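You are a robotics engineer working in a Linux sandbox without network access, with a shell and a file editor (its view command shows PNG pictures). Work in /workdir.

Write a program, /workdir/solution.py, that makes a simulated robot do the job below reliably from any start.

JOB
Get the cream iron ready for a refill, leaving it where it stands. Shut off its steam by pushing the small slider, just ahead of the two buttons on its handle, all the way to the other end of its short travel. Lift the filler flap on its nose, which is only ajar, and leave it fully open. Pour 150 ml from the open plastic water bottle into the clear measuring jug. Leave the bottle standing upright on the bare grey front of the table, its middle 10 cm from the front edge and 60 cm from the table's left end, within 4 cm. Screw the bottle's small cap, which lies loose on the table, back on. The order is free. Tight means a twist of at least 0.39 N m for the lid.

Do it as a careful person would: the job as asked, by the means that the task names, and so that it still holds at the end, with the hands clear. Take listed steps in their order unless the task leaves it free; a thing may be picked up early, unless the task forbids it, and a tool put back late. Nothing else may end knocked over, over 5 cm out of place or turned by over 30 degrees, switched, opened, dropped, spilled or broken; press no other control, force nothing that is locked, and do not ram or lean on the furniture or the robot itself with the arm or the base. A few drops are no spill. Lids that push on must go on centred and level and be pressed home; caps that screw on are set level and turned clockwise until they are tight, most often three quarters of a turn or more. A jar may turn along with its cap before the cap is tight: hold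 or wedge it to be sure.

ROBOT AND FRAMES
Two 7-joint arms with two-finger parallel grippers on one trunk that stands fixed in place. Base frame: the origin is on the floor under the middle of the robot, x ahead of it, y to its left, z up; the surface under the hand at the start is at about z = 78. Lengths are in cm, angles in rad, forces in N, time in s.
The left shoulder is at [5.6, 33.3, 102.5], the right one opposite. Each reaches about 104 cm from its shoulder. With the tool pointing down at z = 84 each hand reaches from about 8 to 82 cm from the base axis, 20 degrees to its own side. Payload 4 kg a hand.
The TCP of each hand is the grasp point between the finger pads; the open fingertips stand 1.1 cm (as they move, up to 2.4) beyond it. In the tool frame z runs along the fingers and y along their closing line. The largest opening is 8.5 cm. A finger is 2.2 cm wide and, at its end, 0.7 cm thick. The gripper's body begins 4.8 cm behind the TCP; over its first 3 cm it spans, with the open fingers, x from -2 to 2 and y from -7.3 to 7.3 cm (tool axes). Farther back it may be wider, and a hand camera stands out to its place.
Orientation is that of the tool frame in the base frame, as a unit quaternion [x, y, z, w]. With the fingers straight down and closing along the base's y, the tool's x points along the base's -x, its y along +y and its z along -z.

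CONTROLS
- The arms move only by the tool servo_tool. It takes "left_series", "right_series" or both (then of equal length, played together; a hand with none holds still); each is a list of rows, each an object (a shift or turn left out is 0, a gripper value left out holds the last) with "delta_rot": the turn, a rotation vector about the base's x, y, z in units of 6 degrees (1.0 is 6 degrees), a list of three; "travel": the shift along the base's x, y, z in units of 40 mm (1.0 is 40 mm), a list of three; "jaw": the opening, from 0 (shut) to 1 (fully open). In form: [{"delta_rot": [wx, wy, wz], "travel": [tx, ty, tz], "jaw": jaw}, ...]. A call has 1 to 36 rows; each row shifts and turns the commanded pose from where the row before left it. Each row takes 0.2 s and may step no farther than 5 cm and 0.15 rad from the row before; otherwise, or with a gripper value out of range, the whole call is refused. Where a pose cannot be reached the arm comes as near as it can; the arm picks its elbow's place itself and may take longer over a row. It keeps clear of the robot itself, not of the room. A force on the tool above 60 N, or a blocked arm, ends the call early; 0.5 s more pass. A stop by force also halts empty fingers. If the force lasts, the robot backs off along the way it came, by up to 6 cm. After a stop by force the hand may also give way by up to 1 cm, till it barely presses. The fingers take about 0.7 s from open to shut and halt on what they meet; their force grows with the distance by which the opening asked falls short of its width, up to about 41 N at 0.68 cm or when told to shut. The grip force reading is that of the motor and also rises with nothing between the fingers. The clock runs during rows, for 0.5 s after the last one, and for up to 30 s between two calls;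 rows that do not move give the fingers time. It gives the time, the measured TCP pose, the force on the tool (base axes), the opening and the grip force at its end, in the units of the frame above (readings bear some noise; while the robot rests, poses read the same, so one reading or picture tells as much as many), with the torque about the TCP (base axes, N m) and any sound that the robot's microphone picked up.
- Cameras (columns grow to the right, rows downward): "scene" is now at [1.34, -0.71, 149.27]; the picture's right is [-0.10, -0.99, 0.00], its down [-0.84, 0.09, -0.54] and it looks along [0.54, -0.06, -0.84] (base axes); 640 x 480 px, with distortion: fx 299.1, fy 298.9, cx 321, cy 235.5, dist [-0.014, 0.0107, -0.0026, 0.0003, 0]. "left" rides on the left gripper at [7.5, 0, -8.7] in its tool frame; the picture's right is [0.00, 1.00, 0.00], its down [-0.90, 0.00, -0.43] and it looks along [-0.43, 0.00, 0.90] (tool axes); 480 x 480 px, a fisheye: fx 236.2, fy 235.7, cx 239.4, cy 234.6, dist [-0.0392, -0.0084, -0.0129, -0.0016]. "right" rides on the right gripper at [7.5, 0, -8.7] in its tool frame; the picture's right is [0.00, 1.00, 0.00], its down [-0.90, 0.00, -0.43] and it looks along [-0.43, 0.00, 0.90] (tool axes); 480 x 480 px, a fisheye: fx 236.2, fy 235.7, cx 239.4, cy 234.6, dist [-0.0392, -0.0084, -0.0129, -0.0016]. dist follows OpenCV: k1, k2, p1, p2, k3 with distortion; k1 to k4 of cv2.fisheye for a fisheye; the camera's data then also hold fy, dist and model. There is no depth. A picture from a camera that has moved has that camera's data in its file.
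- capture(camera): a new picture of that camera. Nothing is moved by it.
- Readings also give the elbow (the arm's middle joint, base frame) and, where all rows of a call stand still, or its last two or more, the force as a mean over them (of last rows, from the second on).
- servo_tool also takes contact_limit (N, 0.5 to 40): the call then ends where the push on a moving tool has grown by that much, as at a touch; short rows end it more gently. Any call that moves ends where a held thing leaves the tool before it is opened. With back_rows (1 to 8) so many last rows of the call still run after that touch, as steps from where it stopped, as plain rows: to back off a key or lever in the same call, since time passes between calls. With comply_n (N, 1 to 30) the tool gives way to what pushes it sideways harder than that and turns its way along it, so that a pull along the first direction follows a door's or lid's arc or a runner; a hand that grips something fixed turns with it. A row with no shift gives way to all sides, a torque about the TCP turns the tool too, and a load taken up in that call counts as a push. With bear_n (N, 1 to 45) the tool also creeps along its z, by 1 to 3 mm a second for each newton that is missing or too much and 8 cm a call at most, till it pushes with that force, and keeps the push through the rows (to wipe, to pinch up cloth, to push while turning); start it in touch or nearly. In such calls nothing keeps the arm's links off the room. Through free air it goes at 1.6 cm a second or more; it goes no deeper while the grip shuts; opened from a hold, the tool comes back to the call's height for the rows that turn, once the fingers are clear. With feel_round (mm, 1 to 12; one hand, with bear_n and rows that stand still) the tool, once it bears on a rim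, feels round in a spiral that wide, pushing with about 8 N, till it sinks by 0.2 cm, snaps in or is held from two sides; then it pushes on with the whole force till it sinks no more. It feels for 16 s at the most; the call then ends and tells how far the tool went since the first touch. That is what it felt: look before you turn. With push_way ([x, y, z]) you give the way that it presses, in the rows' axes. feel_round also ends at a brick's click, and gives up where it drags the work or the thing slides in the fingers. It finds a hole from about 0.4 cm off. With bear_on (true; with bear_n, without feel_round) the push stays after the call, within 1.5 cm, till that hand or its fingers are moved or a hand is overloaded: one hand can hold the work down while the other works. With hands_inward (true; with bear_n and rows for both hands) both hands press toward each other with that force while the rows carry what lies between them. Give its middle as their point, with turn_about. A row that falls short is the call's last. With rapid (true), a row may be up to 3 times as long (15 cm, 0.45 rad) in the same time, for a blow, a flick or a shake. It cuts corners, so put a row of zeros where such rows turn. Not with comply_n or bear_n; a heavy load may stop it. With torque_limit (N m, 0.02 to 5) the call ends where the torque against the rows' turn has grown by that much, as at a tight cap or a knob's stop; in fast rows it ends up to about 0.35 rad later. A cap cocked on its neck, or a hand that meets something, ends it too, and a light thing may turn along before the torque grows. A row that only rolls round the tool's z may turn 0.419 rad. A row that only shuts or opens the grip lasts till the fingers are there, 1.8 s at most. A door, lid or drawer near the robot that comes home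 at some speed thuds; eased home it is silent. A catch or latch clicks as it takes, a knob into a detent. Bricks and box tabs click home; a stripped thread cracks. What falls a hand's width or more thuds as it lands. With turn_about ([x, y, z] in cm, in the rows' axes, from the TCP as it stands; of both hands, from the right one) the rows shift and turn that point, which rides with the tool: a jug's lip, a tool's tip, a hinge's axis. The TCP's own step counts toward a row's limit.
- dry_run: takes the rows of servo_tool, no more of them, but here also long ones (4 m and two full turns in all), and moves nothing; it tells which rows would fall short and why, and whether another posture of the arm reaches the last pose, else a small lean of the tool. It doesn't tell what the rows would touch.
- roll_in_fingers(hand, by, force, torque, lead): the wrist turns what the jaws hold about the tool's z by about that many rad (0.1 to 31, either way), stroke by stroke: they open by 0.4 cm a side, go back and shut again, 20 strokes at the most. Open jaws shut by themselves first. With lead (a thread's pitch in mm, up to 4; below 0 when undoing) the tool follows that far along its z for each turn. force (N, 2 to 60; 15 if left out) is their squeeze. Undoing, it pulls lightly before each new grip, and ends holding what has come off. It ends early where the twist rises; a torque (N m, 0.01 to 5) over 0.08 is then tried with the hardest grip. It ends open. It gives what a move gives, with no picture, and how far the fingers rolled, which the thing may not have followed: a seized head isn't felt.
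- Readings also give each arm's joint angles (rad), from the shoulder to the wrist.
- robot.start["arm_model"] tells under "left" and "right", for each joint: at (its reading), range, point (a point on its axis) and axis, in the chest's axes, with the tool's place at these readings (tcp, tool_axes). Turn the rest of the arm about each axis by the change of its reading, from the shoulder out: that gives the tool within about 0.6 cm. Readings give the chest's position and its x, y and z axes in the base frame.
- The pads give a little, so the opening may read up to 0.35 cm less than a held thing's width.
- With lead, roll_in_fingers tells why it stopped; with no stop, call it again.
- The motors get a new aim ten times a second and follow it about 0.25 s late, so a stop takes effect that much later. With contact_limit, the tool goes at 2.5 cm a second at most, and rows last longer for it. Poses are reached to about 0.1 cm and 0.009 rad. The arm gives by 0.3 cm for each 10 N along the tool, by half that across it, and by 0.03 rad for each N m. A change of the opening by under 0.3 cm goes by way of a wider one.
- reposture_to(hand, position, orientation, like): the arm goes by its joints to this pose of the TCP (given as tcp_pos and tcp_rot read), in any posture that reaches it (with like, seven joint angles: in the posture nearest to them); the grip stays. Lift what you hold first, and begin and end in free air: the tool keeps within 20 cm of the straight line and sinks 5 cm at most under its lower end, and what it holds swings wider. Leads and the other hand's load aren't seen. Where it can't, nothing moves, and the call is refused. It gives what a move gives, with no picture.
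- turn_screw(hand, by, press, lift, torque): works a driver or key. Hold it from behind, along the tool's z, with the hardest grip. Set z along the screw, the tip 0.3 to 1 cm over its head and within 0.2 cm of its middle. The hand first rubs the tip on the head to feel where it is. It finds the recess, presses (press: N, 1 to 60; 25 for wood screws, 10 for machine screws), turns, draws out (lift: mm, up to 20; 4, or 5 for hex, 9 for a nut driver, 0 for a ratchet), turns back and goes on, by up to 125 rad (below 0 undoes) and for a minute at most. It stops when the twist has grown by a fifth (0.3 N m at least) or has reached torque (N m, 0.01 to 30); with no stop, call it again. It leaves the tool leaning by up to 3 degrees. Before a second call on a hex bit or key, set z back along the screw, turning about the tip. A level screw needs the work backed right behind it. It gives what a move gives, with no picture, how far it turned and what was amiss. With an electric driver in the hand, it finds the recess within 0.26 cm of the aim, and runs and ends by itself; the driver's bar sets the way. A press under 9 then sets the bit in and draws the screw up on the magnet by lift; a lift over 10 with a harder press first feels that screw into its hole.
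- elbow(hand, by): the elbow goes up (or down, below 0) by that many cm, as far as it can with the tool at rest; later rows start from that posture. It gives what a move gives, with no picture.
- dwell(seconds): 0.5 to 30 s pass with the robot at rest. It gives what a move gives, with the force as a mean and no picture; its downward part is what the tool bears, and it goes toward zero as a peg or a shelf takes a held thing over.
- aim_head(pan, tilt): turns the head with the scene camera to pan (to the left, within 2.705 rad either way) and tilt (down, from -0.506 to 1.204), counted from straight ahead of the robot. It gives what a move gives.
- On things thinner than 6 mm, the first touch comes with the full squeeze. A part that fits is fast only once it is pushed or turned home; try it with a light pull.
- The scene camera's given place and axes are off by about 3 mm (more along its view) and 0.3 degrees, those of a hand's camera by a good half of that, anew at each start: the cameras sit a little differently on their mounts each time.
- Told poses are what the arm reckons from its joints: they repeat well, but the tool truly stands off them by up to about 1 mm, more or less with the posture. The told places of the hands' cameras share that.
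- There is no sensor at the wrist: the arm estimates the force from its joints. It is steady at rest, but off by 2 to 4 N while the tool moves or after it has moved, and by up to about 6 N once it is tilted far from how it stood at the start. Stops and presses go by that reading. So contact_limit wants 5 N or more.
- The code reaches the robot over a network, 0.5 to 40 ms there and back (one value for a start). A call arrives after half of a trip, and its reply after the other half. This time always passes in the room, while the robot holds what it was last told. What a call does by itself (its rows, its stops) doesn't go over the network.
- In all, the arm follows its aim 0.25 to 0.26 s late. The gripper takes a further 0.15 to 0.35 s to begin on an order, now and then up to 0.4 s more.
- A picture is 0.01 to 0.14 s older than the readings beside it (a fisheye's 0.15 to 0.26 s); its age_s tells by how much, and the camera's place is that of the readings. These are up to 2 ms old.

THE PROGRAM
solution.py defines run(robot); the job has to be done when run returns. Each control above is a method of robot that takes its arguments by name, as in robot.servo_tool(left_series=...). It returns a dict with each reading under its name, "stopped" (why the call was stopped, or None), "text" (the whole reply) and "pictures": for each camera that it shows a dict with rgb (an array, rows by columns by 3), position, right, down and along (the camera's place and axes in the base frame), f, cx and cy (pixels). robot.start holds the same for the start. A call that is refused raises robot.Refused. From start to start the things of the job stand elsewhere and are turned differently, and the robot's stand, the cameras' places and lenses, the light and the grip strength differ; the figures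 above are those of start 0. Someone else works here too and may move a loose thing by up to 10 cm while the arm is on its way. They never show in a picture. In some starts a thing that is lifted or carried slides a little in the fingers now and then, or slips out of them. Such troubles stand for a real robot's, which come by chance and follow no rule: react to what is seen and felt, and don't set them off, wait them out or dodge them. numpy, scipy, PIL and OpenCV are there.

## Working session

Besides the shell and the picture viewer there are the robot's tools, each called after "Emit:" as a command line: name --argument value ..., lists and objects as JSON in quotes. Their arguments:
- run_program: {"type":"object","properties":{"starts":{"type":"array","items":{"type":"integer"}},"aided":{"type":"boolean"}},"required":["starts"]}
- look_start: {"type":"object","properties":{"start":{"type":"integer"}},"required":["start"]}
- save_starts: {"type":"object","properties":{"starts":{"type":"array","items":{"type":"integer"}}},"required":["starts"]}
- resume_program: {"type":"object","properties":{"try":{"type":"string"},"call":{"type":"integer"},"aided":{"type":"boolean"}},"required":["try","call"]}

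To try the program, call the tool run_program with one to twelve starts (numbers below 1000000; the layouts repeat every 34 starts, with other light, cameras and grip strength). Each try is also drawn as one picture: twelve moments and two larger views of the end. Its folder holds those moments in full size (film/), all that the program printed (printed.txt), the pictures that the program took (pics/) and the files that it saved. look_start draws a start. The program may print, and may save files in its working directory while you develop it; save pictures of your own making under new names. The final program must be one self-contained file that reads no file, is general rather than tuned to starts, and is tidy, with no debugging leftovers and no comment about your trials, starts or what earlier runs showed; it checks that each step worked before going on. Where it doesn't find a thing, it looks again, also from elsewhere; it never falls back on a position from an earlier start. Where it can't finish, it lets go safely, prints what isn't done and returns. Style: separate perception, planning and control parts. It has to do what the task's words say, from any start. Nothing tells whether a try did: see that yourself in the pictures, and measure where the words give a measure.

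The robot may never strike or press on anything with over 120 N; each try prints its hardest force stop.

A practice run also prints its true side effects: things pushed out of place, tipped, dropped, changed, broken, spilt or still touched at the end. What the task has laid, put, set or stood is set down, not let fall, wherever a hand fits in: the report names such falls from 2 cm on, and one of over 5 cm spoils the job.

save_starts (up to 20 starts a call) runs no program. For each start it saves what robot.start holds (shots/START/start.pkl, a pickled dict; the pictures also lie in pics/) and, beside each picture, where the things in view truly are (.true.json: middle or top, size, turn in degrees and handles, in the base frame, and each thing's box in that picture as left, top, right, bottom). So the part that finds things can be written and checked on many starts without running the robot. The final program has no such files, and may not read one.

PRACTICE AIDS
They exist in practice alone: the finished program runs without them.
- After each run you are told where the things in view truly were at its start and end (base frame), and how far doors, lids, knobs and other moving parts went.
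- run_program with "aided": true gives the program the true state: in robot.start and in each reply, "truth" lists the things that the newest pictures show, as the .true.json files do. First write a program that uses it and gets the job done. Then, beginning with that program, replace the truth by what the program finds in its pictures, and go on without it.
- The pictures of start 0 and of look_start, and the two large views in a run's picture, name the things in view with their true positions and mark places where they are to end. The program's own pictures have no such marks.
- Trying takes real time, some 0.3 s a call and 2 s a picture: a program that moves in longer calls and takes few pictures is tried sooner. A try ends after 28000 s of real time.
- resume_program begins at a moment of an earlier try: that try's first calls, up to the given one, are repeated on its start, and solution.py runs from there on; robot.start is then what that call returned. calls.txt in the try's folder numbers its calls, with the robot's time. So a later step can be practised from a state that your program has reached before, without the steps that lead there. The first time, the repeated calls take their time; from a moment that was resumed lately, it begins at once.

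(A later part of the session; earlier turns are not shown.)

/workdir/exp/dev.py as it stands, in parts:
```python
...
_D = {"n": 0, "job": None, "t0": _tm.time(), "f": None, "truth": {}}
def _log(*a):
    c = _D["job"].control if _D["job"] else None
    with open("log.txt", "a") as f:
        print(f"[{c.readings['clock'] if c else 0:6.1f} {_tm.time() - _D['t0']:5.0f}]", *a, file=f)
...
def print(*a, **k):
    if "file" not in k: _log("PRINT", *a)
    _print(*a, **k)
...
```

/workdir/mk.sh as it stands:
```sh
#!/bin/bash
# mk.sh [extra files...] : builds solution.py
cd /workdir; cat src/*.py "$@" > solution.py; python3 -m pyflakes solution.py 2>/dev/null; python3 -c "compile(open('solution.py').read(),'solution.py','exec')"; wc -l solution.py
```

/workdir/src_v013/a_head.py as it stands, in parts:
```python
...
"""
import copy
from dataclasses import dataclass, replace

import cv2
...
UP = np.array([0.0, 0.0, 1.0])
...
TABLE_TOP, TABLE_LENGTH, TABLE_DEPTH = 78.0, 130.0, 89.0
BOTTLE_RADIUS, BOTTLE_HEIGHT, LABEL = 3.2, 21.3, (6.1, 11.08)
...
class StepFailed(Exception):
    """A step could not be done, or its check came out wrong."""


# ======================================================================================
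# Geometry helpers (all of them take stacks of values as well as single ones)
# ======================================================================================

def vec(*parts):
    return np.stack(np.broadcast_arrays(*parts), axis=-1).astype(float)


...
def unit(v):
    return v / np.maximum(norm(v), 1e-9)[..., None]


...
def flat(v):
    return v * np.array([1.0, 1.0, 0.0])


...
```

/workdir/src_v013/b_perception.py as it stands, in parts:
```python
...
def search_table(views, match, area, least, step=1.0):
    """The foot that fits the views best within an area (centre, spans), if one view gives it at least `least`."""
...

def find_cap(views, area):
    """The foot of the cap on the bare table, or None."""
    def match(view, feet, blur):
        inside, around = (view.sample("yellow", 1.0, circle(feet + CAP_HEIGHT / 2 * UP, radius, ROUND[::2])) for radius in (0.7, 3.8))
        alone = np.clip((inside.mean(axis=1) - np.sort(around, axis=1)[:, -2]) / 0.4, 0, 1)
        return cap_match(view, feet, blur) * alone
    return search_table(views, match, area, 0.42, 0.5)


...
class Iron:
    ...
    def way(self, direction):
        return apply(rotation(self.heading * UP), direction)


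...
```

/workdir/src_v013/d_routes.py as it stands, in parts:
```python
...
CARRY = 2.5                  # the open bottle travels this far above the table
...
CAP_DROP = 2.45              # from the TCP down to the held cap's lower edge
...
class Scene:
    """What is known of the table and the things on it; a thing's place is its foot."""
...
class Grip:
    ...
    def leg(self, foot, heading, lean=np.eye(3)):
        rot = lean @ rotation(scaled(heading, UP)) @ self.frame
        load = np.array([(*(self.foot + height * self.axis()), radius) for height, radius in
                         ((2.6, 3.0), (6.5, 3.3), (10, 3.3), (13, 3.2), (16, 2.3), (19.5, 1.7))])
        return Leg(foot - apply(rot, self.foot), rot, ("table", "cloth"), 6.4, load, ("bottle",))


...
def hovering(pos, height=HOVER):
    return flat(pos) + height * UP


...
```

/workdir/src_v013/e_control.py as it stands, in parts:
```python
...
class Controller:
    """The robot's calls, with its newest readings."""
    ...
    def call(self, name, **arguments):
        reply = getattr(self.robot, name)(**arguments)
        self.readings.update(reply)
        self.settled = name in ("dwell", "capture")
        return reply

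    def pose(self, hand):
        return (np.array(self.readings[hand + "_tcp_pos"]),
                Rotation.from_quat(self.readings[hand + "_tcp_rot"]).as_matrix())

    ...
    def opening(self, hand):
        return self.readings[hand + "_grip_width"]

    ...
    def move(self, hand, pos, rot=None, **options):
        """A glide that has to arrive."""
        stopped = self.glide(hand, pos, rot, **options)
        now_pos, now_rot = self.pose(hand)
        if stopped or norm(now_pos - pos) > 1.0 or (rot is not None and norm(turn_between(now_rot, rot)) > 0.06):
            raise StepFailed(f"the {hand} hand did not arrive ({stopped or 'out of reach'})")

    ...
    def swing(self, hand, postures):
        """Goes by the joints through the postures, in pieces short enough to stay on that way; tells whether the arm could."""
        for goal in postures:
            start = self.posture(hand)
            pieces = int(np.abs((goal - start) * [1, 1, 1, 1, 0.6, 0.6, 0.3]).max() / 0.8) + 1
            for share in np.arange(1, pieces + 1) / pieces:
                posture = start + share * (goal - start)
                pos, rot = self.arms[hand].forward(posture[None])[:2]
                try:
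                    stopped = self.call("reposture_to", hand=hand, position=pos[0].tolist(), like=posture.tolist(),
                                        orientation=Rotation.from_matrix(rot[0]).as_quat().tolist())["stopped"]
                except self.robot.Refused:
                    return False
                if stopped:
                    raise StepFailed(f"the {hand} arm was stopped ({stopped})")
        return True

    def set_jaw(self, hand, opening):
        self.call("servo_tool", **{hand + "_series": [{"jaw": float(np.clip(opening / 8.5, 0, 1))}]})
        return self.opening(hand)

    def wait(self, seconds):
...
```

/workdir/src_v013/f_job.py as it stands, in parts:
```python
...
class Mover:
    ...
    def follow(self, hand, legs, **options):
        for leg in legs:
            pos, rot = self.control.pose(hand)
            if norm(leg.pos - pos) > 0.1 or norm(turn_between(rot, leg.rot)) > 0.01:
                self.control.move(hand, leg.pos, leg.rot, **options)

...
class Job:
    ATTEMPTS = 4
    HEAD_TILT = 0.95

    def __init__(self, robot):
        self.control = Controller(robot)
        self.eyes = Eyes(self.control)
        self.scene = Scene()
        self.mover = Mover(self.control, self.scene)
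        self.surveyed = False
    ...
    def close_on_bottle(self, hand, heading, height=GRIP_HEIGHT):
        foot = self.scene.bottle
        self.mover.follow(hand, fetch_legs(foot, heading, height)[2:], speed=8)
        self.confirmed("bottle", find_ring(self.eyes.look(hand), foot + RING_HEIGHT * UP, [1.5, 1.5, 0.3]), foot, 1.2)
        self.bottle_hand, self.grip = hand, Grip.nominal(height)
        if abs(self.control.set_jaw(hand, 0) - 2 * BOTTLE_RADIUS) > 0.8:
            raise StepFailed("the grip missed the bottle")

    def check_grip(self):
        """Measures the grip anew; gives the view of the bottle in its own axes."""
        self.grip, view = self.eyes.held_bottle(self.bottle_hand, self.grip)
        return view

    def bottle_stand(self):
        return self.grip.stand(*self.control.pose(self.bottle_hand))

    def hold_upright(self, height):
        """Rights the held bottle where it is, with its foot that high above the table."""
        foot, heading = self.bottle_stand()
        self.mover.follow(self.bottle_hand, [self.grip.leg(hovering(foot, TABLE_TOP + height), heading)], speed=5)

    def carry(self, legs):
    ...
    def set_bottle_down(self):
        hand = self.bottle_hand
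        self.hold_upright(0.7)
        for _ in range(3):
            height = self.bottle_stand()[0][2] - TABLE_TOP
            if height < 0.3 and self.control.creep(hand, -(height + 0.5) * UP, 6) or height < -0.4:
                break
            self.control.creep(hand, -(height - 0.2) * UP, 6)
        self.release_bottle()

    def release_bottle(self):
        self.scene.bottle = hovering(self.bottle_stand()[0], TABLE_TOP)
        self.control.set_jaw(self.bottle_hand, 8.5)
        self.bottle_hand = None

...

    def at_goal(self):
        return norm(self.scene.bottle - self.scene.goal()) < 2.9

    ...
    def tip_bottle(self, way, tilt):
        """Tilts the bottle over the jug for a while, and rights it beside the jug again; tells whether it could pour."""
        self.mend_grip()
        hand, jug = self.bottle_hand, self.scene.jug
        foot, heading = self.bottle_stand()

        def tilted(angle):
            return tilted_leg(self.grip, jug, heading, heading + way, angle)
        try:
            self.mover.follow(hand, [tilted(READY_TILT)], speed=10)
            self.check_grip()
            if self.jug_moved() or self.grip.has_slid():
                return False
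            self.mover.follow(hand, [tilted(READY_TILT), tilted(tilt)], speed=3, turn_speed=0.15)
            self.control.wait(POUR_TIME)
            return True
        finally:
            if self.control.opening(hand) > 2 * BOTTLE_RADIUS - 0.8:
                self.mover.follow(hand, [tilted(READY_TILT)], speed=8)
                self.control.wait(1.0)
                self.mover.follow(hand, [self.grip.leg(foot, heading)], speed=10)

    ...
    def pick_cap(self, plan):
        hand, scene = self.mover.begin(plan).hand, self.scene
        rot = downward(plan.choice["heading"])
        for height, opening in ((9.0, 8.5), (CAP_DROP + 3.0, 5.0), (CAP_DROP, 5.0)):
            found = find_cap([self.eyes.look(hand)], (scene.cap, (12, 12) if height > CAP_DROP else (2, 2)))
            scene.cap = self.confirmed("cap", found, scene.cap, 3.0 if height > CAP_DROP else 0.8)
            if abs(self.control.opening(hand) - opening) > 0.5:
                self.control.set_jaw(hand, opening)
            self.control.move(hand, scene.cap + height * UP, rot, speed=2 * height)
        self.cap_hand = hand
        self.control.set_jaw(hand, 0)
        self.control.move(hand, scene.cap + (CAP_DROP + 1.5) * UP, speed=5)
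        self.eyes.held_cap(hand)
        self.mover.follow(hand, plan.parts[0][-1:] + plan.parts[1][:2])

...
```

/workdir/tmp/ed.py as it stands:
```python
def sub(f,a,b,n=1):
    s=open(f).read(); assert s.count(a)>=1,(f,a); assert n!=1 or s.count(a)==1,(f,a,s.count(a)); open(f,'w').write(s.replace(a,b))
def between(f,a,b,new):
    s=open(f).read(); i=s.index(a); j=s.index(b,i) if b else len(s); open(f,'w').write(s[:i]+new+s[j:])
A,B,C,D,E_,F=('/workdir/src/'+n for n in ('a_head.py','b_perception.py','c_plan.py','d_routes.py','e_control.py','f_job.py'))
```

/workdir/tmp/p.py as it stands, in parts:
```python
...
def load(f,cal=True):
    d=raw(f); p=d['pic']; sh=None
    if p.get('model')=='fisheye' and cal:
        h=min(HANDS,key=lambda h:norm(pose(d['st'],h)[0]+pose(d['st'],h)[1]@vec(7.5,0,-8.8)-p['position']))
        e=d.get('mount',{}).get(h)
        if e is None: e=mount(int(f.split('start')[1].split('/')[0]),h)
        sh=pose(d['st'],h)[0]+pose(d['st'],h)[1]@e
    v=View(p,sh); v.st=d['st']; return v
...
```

```bash
cd /workdir; python3 - <<'EOF'
exec(open('tmp/ed.py').read())
sub(A,'''    """A step could not be done, or its check came out wrong."""
''','''    """A step could not be done, or its check came out wrong."""


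class CallRefused(StepFailed):
    """The robot would not make a move."""
''')
sub(E_,'''        reply = getattr(self.robot, name)(**arguments)
''','''        try:
            reply = getattr(self.robot, name)(**arguments)
        except self.robot.Refused as refusal:
            raise CallRefused(f"the robot refused a call ({refusal})") from None
''')
sub(E_,'''                except self.robot.Refused:
                    return False''','''                except CallRefused:
                    return False''')
sub(F,'ATTEMPTS = 4','ATTEMPTS = 5')
sub(B,'def find_cap(views, area):','def find_cap(views, area, least=0.42):')
sub(B,'return search_table(views, match, area, 0.42, 0.5)','return search_table(views, match, area, least, 0.5)')
sub(F,"(12, 12) if height > CAP_DROP else (2, 2)))","(12, 12) if height > CAP_DROP else (2, 2)), 0.33)")
EOF
for s in 112 113 109; do echo $s; awk '{print $4}' runs/014_start$s/calls.txt | uniq -c | awk '{printf "%s%s ", substr($2,1,3), ($1>1?"x"$1:"")}'; echo; done; grep -h "find_cap" runs/013_start*/log.txt | awk '{print $(NF-1), $NF}' | sort | head -8; head -c 600 runs/014_start102/pics/001_scene.json; ls runs/014_start102/pics | head -5
```

```text
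112
aim dwe capx3 repx3 dwe capx3 repx6 dwe cap ser dwe cap ser dwe cap ser dwe cap ser dwe cap ser dwe cap ser dwe capx4 ser dwe capx4 ser dwe capx4 ser dwe capx4 serx2 dwe ser dwe serx2 dwe cap ser dwe cap ser dwe capx4 ser dwe ser dwe ser dwe cap dwe cap ser dwe capx4 ser dwe ser dwe ser dwe cap dwe capx2 ser dwe cap ser dwe cap serx5 dwe cap ser repx4 dwe cap ser dwe cap serx2 dwe cap serx3 dwe cap serx3 repx2 dwe cap ser dwe cap ser dwe cap serx2 dwe capx2 ser dwe capx2 serx4 rol ser dwe capx2 serx2 dwe cap ser repx4 ser repx2 ser dwe cap ser dwe cap serx7 dwe cap ser repx4 ser dwe cap serx12 dwe cap ser repx2 aim dwe capx3 
113
aim dwe capx3 repx2 dwe capx3 repx4 dwe cap ser dwe cap ser dwe cap ser dwe cap ser dwe cap dwe cap dwe capx4 ser dwe capx4 ser dwe capx4 ser dwe capx4 ser dwe ser dwe capx3 ser dwe capx4 ser dwe capx4 serx5 dwe cap ser dwe cap ser dwe cap ser dwe capx4 serx2 dwe ser dwe ser dwe cap ser dwe cap ser dwe capx4 serx2 dwe ser dwe ser dwe cap ser dwe capx2 ser dwe cap ser dwe cap serx5 dwe cap ser repx4 dwe cap ser dwe cap serx2 dwe cap serx3 dwe cap serx3 repx2 dwe cap ser dwe cap ser dwe cap serx2 dwe capx2 ser dwe capx2 serx3 rol ser dwe capx2 serx2 dwe cap ser repx3 ser repx2 dwe cap ser dwe cap serx7 dwe cap ser repx4 ser dwe cap serx12 dwe cap ser repx2 aim dwe capx3 
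109
aim dwe capx3 repx2 dwe capx3 repx4 dwe cap ser dwe cap ser dwe cap ser dwe cap ser dwe cap dwe cap dwe capx4 ser dwe capx4 ser dwe capx4 ser dwe capx4 serx2 dwe ser dwe serx2 dwe cap ser dwe cap ser dwe capx4 ser dwe ser dwe ser dwe cap dwe capx2 ser dwe cap ser dwe cap serx5 dwe cap ser repx6 dwe cap ser dwe cap serx2 dwe cap serx3 dwe cap serx3 repx3 dwe cap ser dwe cap ser dwe cap serx2 dwe capx2 ser dwe capx2 serx4 rol ser dwe capx2 serx2 dwe cap ser repx4 ser repx2 dwe cap ser dwe cap serx7 dwe cap ser repx4 ser dwe cap serx12 dwe cap ser repx2 aim dwe capx3 
score 0.47/0.42
score 0.48/0.42
score 0.53/0.42
score 0.58/0.42
score 0.61/0.42
score 0.61/0.42
score 0.61/0.42
score 0.64/0.42
000_left.json
000_left.png
000_right.json
000_right.png
000_scene.jsonhead: cannot open 'runs/014_start102/pics/001_scene.json' for reading: No such file or directory
```

```bash
cd /workdir; cat tmp/p.py | head -40; for r in runs/013_start*; do echo $r $(grep -m1 -o "J(\[[^]]*\]" $r/log.txt) $(grep -m1 -o "B(\[[^]]*\]" $r/log.txt); done; grep -n "grip foot" runs/012_start6/log.txt | head -5;  grep -n "grip foot" runs/012_start17/log.txt | head -5
```

```text
import pickle,sys,types,time,json,glob,os
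from PIL import Image
m=types.ModuleType('sol'); sys.modules['sol']=m
exec(compile(''.join(open('/workdir/src/'+f).read() for f in sorted(os.listdir('/workdir/src')) if f.endswith('.py')),'all.py','exec'),m.__dict__)
globals().update({k:v for k,v in m.__dict__.items() if not k.startswith('__')})
np.set_printoptions(precision=2,suppress=True,linewidth=170)
def raw(f): return pickle.load(open(f,'rb'))
def pose(st,h): return np.array(st[h+'_tcp_pos']),Rotation.from_quat(st[h+'_tcp_rot']).as_matrix()
_mount={}
def mount(start,h):
    if (start,h) not in _mount:
        st=raw(f'/workdir/shots/{start}/start.pkl'); _mount[start,h]=find_mount(View(st['pictures'][h]),*pose(st,h))
    return _mount[start,h]
def load(f,cal=True):
    d=raw(f); p=d['pic']; sh=None
    if p.get('model')=='fisheye' and cal:
        h=min(HANDS,key=lambda h:norm(pose(d['st'],h)[0]+pose(d['st'],h)[1]@vec(7.5,0,-8.8)-p['position']))
        e=d.get('mount',{}).get(h)
        if e is None: e=mount(int(f.split('start')[1].split('/')[0]),h)
        sh=pose(d['st'],h)[0]+pose(d['st'],h)[1]@e
    v=View(p,sh); v.st=d['st']; return v
def rect(cam,o,a,b,ra,rb,k,grid=1,lab=1,img=None):
    s=np.arange(ra[0],ra[1],1/k); t=np.arange(rb[1],rb[0],-1/k)
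    uv=cam.project(o+s[None,:,None]*a+t[:,None,None]*b)
    im=np.clip(cv2.remap(cam.rgb if img is None else img,uv,None,cv2.INTER_CUBIC),0,255).astype(np.uint8); ov=im.copy()
    if grid:
        for g in np.arange(np.ceil(ra[0]/grid)*grid,ra[1],grid):
            x=int(round((g-ra[0])*k)); cv2.line(ov,(x,0),(x,len(t)),(255,0,0),1)
        for g in np.arange(np.ceil(rb[0]/grid)*grid,rb[1],grid):
            y=int(round((rb[1]-g)*k)); cv2.line(ov,(0,y),(len(s),y),(255,0,0),1)
        im=cv2.addWeighted(im,0.75,ov,0.25,0)
        for g in np.arange(np.ceil(ra[0]/grid/lab)*grid*lab,ra[1],grid*lab): cv2.putText(im,f'{g:g}',(int((g-ra[0])*k)+1,12),0,0.4,(255,255,0),1)
        for g in np.arange(np.ceil(rb[0]/grid/lab)*grid*lab,rb[1],grid*lab): cv2.putText(im,f'{g:g}',(1,int((rb[1]-g)*k)-2),0,0.4,(255,255,0),1)
    return im
def crop(v,centre,half,k,outlines=(),pts=None,img=None):
    c=np.round(v.project(centre)).astype(int); src=np.clip(v.rgb if img is None else img,0,255).astype(np.uint8)
    if src.ndim==2: src=np.dstack([src]*3)
    M=np.array([[k,0,k*(half-c[0])],[0,k,k*(half-c[1])]],float); im=cv2.warpAffine(src,M,(int(2*half*k),)*2,flags=cv2.INTER_CUBIC)
    for o in outlines:
        for a,b in (v.project(o.reshape(-1,2,3))-c+half)*k: cv2.circle(im,tuple(np.round((a+b)/2).astype(int).tolist()),1,(255,0,0),-1)
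runs/013_start14 J([36.6, -26.6, 85.2] B([42.8, 3.6, 88.6]
runs/013_start19 J([50.1, -11.3, 85.2] B([52.4, 11.8, 88.6]
runs/013_start20 J([42.4, -17.3, 85.2] B([48.0, 4.6, 88.6]
runs/013_start22 J([47.6, -33.9, 85.2] B([51.7, 35.5, 88.6]
runs/013_start23 J([34.6, -27.2, 85.2] B([47.1, 1.5, 88.6]
runs/013_start25 J([34.6, -30.1, 85.2] B([44.8, 13.9, 88.6]
runs/013_start26 J([41.7, -48.5, 85.2] B([47.4, 7.8, 88.6]
runs/013_start27 J([36.2, -30.4, 85.2] B([47.5, 25.2, 88.6]
runs/013_start28 J([34.1, -20.4, 85.2] B([42.2, 30.2, 88.6]
runs/013_start31 J([45.2, -30.1, 85.2] B([45.1, 13.2, 88.6]
runs/013_start33 J([35.6, -17.4, 85.2] B([38.6, 29.7, 88.6]
runs/013_start6 J([40.7, -19.3, 85.2] B([41.3, 11.6, 88.6]
49:[  42.9   101]    grip foot [ -0.15  -0.02 -10.42] lean -1.19
53:[  46.3   111]    grip foot [  0.47   0.02 -12.75] lean -4.01
57:[  49.5   120]    grip foot [  0.48   0.01 -12.75] lean -3.97
62:[  52.2   129]    grip foot [  0.51   0.01 -12.74] lean -4.11
86:[  58.9   157]    grip foot [  0.4    0.02 -12.77] lean -3.75
53:[  51.0   127]    grip foot [  0.41   0.   -10.39] lean -1.02
57:[  54.3   138]    grip foot [  0.44   0.03 -12.61] lean -2.52
61:[  57.5   147]    grip foot [  2.54   0.03 -12.41] lean -8.6
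66:[  60.6   156]    grip foot [ -0.46   0.03 -12.65] lean 0.23
71:[  63.7   165]    grip foot [  0.49   0.03 -12.58] lean -2.91
```

```bash
cd /workdir; python3 - <<'EOF'
exec(open('tmp/ed.py').read())
sub(A,'import copy\n','import copy\nfrom contextlib import suppress\n')
sub(F,'''    def hold_upright(self, height):
        """Rights the held bottle where it is, with its foot that high above the table."""
        foot, heading = self.bottle_stand()
        self.mover.follow(self.bottle_hand, [self.grip.leg(hovering(foot, TABLE_TOP + height), heading)], speed=5)
''','''    def holds_bottle(self):
        return abs(self.control.opening(self.bottle_hand) - 2 * BOTTLE_RADIUS) < 0.8

    def hold_upright(self, height, **options):
        """Rights the held bottle where it is, with its foot that high above the table."""
        foot, heading = self.bottle_stand()
        self.mover.follow(self.bottle_hand, [self.grip.leg(hovering(foot, TABLE_TOP + height), heading)], speed=5, **options)
''')
sub(F,'''        if abs(self.control.set_jaw(hand, 0) - 2 * BOTTLE_RADIUS) > 0.8:
            raise''','''        self.control.set_jaw(hand, 0)
        if not self.holds_bottle():
            raise''')
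sub(F,'''        self.hold_upright(0.7)
''','''        self.hold_upright(0.7, contact_limit=15)
''')
between(F,'''        hand = self.bottle_hand
        if hand is None:
            return
        if self.control.opening(hand) < 2 * BOTTLE_RADIUS - 0.8''','''    def at_goal''','''        if self.bottle_hand is None:
            return
        try:
            if self.holds_bottle() and self.bottle_stand()[0][2] > TABLE_TOP + 0.25:
                with suppress(StepFailed):
                    self.check_grip()
                self.set_bottle_down()
        finally:
            if self.bottle_hand:
                self.release_bottle()

''')
sub(F,'''            if self.control.opening(hand) > 2 * BOTTLE_RADIUS - 0.8:
''','''            if self.holds_bottle():
''')
sub(E_,'''        self.call("servo_tool", **{hand + "_series": [{"jaw": float(np.clip(opening / 8.5, 0, 1))}]})
        return self.opening(hand)
''','''        self.call("servo_tool", **{hand + "_series": [{"jaw": float(np.clip(opening / 8.5, 0, 1))}]})
''')
EOF
cat > exp/faults.py <<'EOF'


# ---- dev only: fault injection
_TABLE = {
 (36.6,-26.6): ["bottle7", "cap6", "iron6"],
 (50.1,-11.3): ["jug0", "seatfail", "slidershort"],
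 (42.4,-17.3): ["jug1", "tightfail", "flapshort"],
 (47.6,-33.9): ["jug3", "capdrop7", "goalshift"],
 (34.6,-27.2): ["slip_lift", "capdrop_high"],
 (34.6,-30.1): ["slipout_carry", "holdbottle7"],
 (41.7,-48.5): ["readyfail", "capdrop_mid"],
 (36.2,-30.4): ["bottle2", "cap2", "iron2", "goalshift"],
 (34.1,-20.4): ["slip_afterpour", "capdrop_high", "jug2"],
 (45.2,-30.1): ["bottle_late", "cap_late", "ironflap"],
 (35.6,-17.4): ["slip_stand", "tightfail2"],
 (40.7,-19.3): ["pourfail", "seatfail", "tightfail"],
}
_F = set(); _N = {}
def _once(name):
    if name in _F:
        _F.discard(name); print("FAULT", name); return True
    return False
def _count(name):
    _N[name] = _N.get(name, 0) + 1; return _N[name]
def _wrap(cls, name, before=None, after=None):
    f = getattr(cls, name)
    def g(self, *a, **k):
        if before: before(self, *a)
        r = f(self, *a, **k)
        if after: after(self, *a)
        return r
    g.__name__ = name; setattr(cls, name, g)
def _drop(job, hand, opening):
    job.control.set_jaw(hand, opening); job.control.set_jaw(hand, 0)
def _after_survey(job):
    s = job.scene
    if _once("bottle7"): s.bottle = s.bottle + vec(-5, 5, 0)
    if _once("bottle2"): s.bottle = s.bottle + vec(1.5, 2, 0)
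    for n in range(4):
        if _once(f"jug{n}"): s.jug = s.jug + vec(-2, 6, 0) * (1 if n else -1); _N["blind"] = n
_wrap(Job, "survey", after=_after_survey)
_jm = Job.jug_moved
def _jm2(self):
    if _N.get("blind", 0) > 0: _N["blind"] -= 1; return False
    r = _jm(self); _log("JUG MOVED", r); return r
Job.jug_moved = _jm2
def _before_cap(job):
    s = job.scene
    if _once("cap6"): s.cap = s.cap + vec(4, 5, 0)
    if _once("cap2"): s.cap = s.cap + vec(-1.5, 2, 0)
    if _once("holdbottle7"): s.bottle = s.bottle + vec(4, 5, 0)
_wrap(Job, "cap_bottle", _before_cap)
def _before_steam(job):
    s = job.scene
    if _once("iron6"): s.iron = Iron(s.iron.origin + vec(-5, 6, 0), s.iron.heading)
    if _once("iron2"): s.iron = Iron(s.iron.origin + vec(1.5, -1.5, 0), s.iron.heading + 0.15)
_wrap(Job, "shut_steam", _before_steam)
def _before_flap(job):
    s = job.scene
    if _once("ironflap"): s.iron = Iron(s.iron.origin + vec(-2, 2.5, 0), s.iron.heading, True)
_wrap(Job, "open_flap", _before_flap)
def _fail(name):
    def f(job, *a):
        if _once(name): raise StepFailed("injected " + name)
    return f
_wrap(Job, "tighten_cap", _fail("tightfail"))
_wrap(Job, "find_seated_cap", _fail("tightfail2"))
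_wrap(Job, "find_rim", after=_fail("seatfail"))
_wrap(Job, "tip_bottle", after=_fail("pourfail"))
def _after_pick(job, plan):
    if _once("capdrop_high"):
        h = plan.hand; p = job.control.pose(h)[0]
        job.control.move(h, p + 9 * unit(flat(job.scene.cap - p))); _drop(job, h, 5.0); raise StepFailed("injected: the cap left the tool")
_wrap(Job, "pick_cap", after=_after_pick)
def _after_heldcap(eyes, hand, *others):
    job = _D["job"]
    for name, up in (("capdrop7", 4.0), ("capdrop_mid", 11.0)):
        if not others and _once(name):
            job.control.move(hand, job.control.pose(hand)[0] + up * UP); _drop(job, hand, 5.0); raise StepFailed("injected: the cap left the tool")
_wrap(Eyes, "held_cap", after=_after_heldcap)
def _after_upright(job, height, *a):
    if height == CARRY and _once("slip_lift"): _drop(job, job.bottle_hand, 7.0)
    if height == CARRY and _N.get("tip") and _once("slip_afterpour"): _drop(job, job.bottle_hand, 7.0)
_wrap(Job, "hold_upright", after=_after_upright)
_wrap(Job, "tip_bottle", lambda job, *a: _count("tip"))
def _before_check(job):
    caller = _sys._getframe(2).f_code.co_name
    if caller == "carry" and _once("slipout_carry"):
        _drop(job, job.bottle_hand, 7.0); raise StepFailed("injected: the bottle left the tool")
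    if caller == "carry" and job.poured and _once("slip_stand"): _drop(job, job.bottle_hand, 7.0)
    if caller == "tip_bottle" and _once("readyfail"): raise StepFailed("injected readyfail")
_wrap(Job, "check_grip", _before_check)
def _before_close(job, hand, *a):
    if _once("bottle_late"): raise StepFailed("injected: bottle moved at the short stop")
_wrap(Job, "close_on_bottle", _before_close)
_conf = Job.confirmed
def _conf2(name, found, expected, within):
    if name == "cap" and within < 1 and _once("cap_late"): found = None
    return _conf(name, found, expected, within)
Job.confirmed = staticmethod(_conf2)
_creep = Controller.creep
def _creep2(self, hand, shift, limit, speed=1.0):
    if limit == 12 and _once("slidershort"): shift = shift * 0.62
    return _creep(self, hand, shift, limit, speed)
Controller.creep = _creep2
_fl = flap_legs
def flap_legs(iron, side, pitch, aside, last):
    legs = _fl(iron, side, pitch, aside, last)
    if last == 51 and _once("flapshort"):
        return legs[:7] + [replace(legs[6], pos=legs[6].pos + iron.way(vec(2.5, 0, -1.5)))] + legs[-1:]
    return legs
_cb = Job.check_bottle
def _cb2(self):
    if _once("goalshift"):
        g = Scene.goal; Scene.goal = lambda s: g(s) + vec(5, 7, 0)
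        try: _cb(self)
        finally: Scene.goal = g
    _cb(self)
Job.check_bottle = _cb2
def run(robot):
    jug = [t for t in robot.start["truth"] if t["name"] == "measuring jug"]
    if jug:
        key = min(_TABLE, key=lambda k: np.hypot(k[0] - jug[0]["centre"][0], k[1] - jug[0]["centre"][1]))
        _F.update(_TABLE[key])
    job = _D["job"] = Job(robot)
    job.run()
    print("unused faults", _F)
EOF
./mk.sh exp/dev.py exp/faults.py; for s in 14 19 20 22 23 25 26 27 28 31 33 6; do python3 -c "
import json,glob
print($s,[t['name'] for f in glob.glob('shots/$s/pics/*.true.json') for t in json.load(open(f)) if 'jug' in t['name']] if glob.glob('shots/$s/pics/*.true.json') else 'none')" 2>&1 | tail -1; done
```

```text
2123 solution.py
TypeError: string indices must be integers, not 'str'
TypeError: string indices must be integers, not 'str'
TypeError: string indices must be integers, not 'str'
TypeError: string indices must be integers, not 'str'
TypeError: string indices must be integers, not 'str'
TypeError: string indices must be integers, not 'str'
TypeError: string indices must be integers, not 'str'
TypeError: string indices must be integers, not 'str'
TypeError: string indices must be integers, not 'str'
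TypeError: string indices must be integers, not 'str'
TypeError: string indices must be integers, not 'str'
TypeError: string indices must be integers, not 'str'
```

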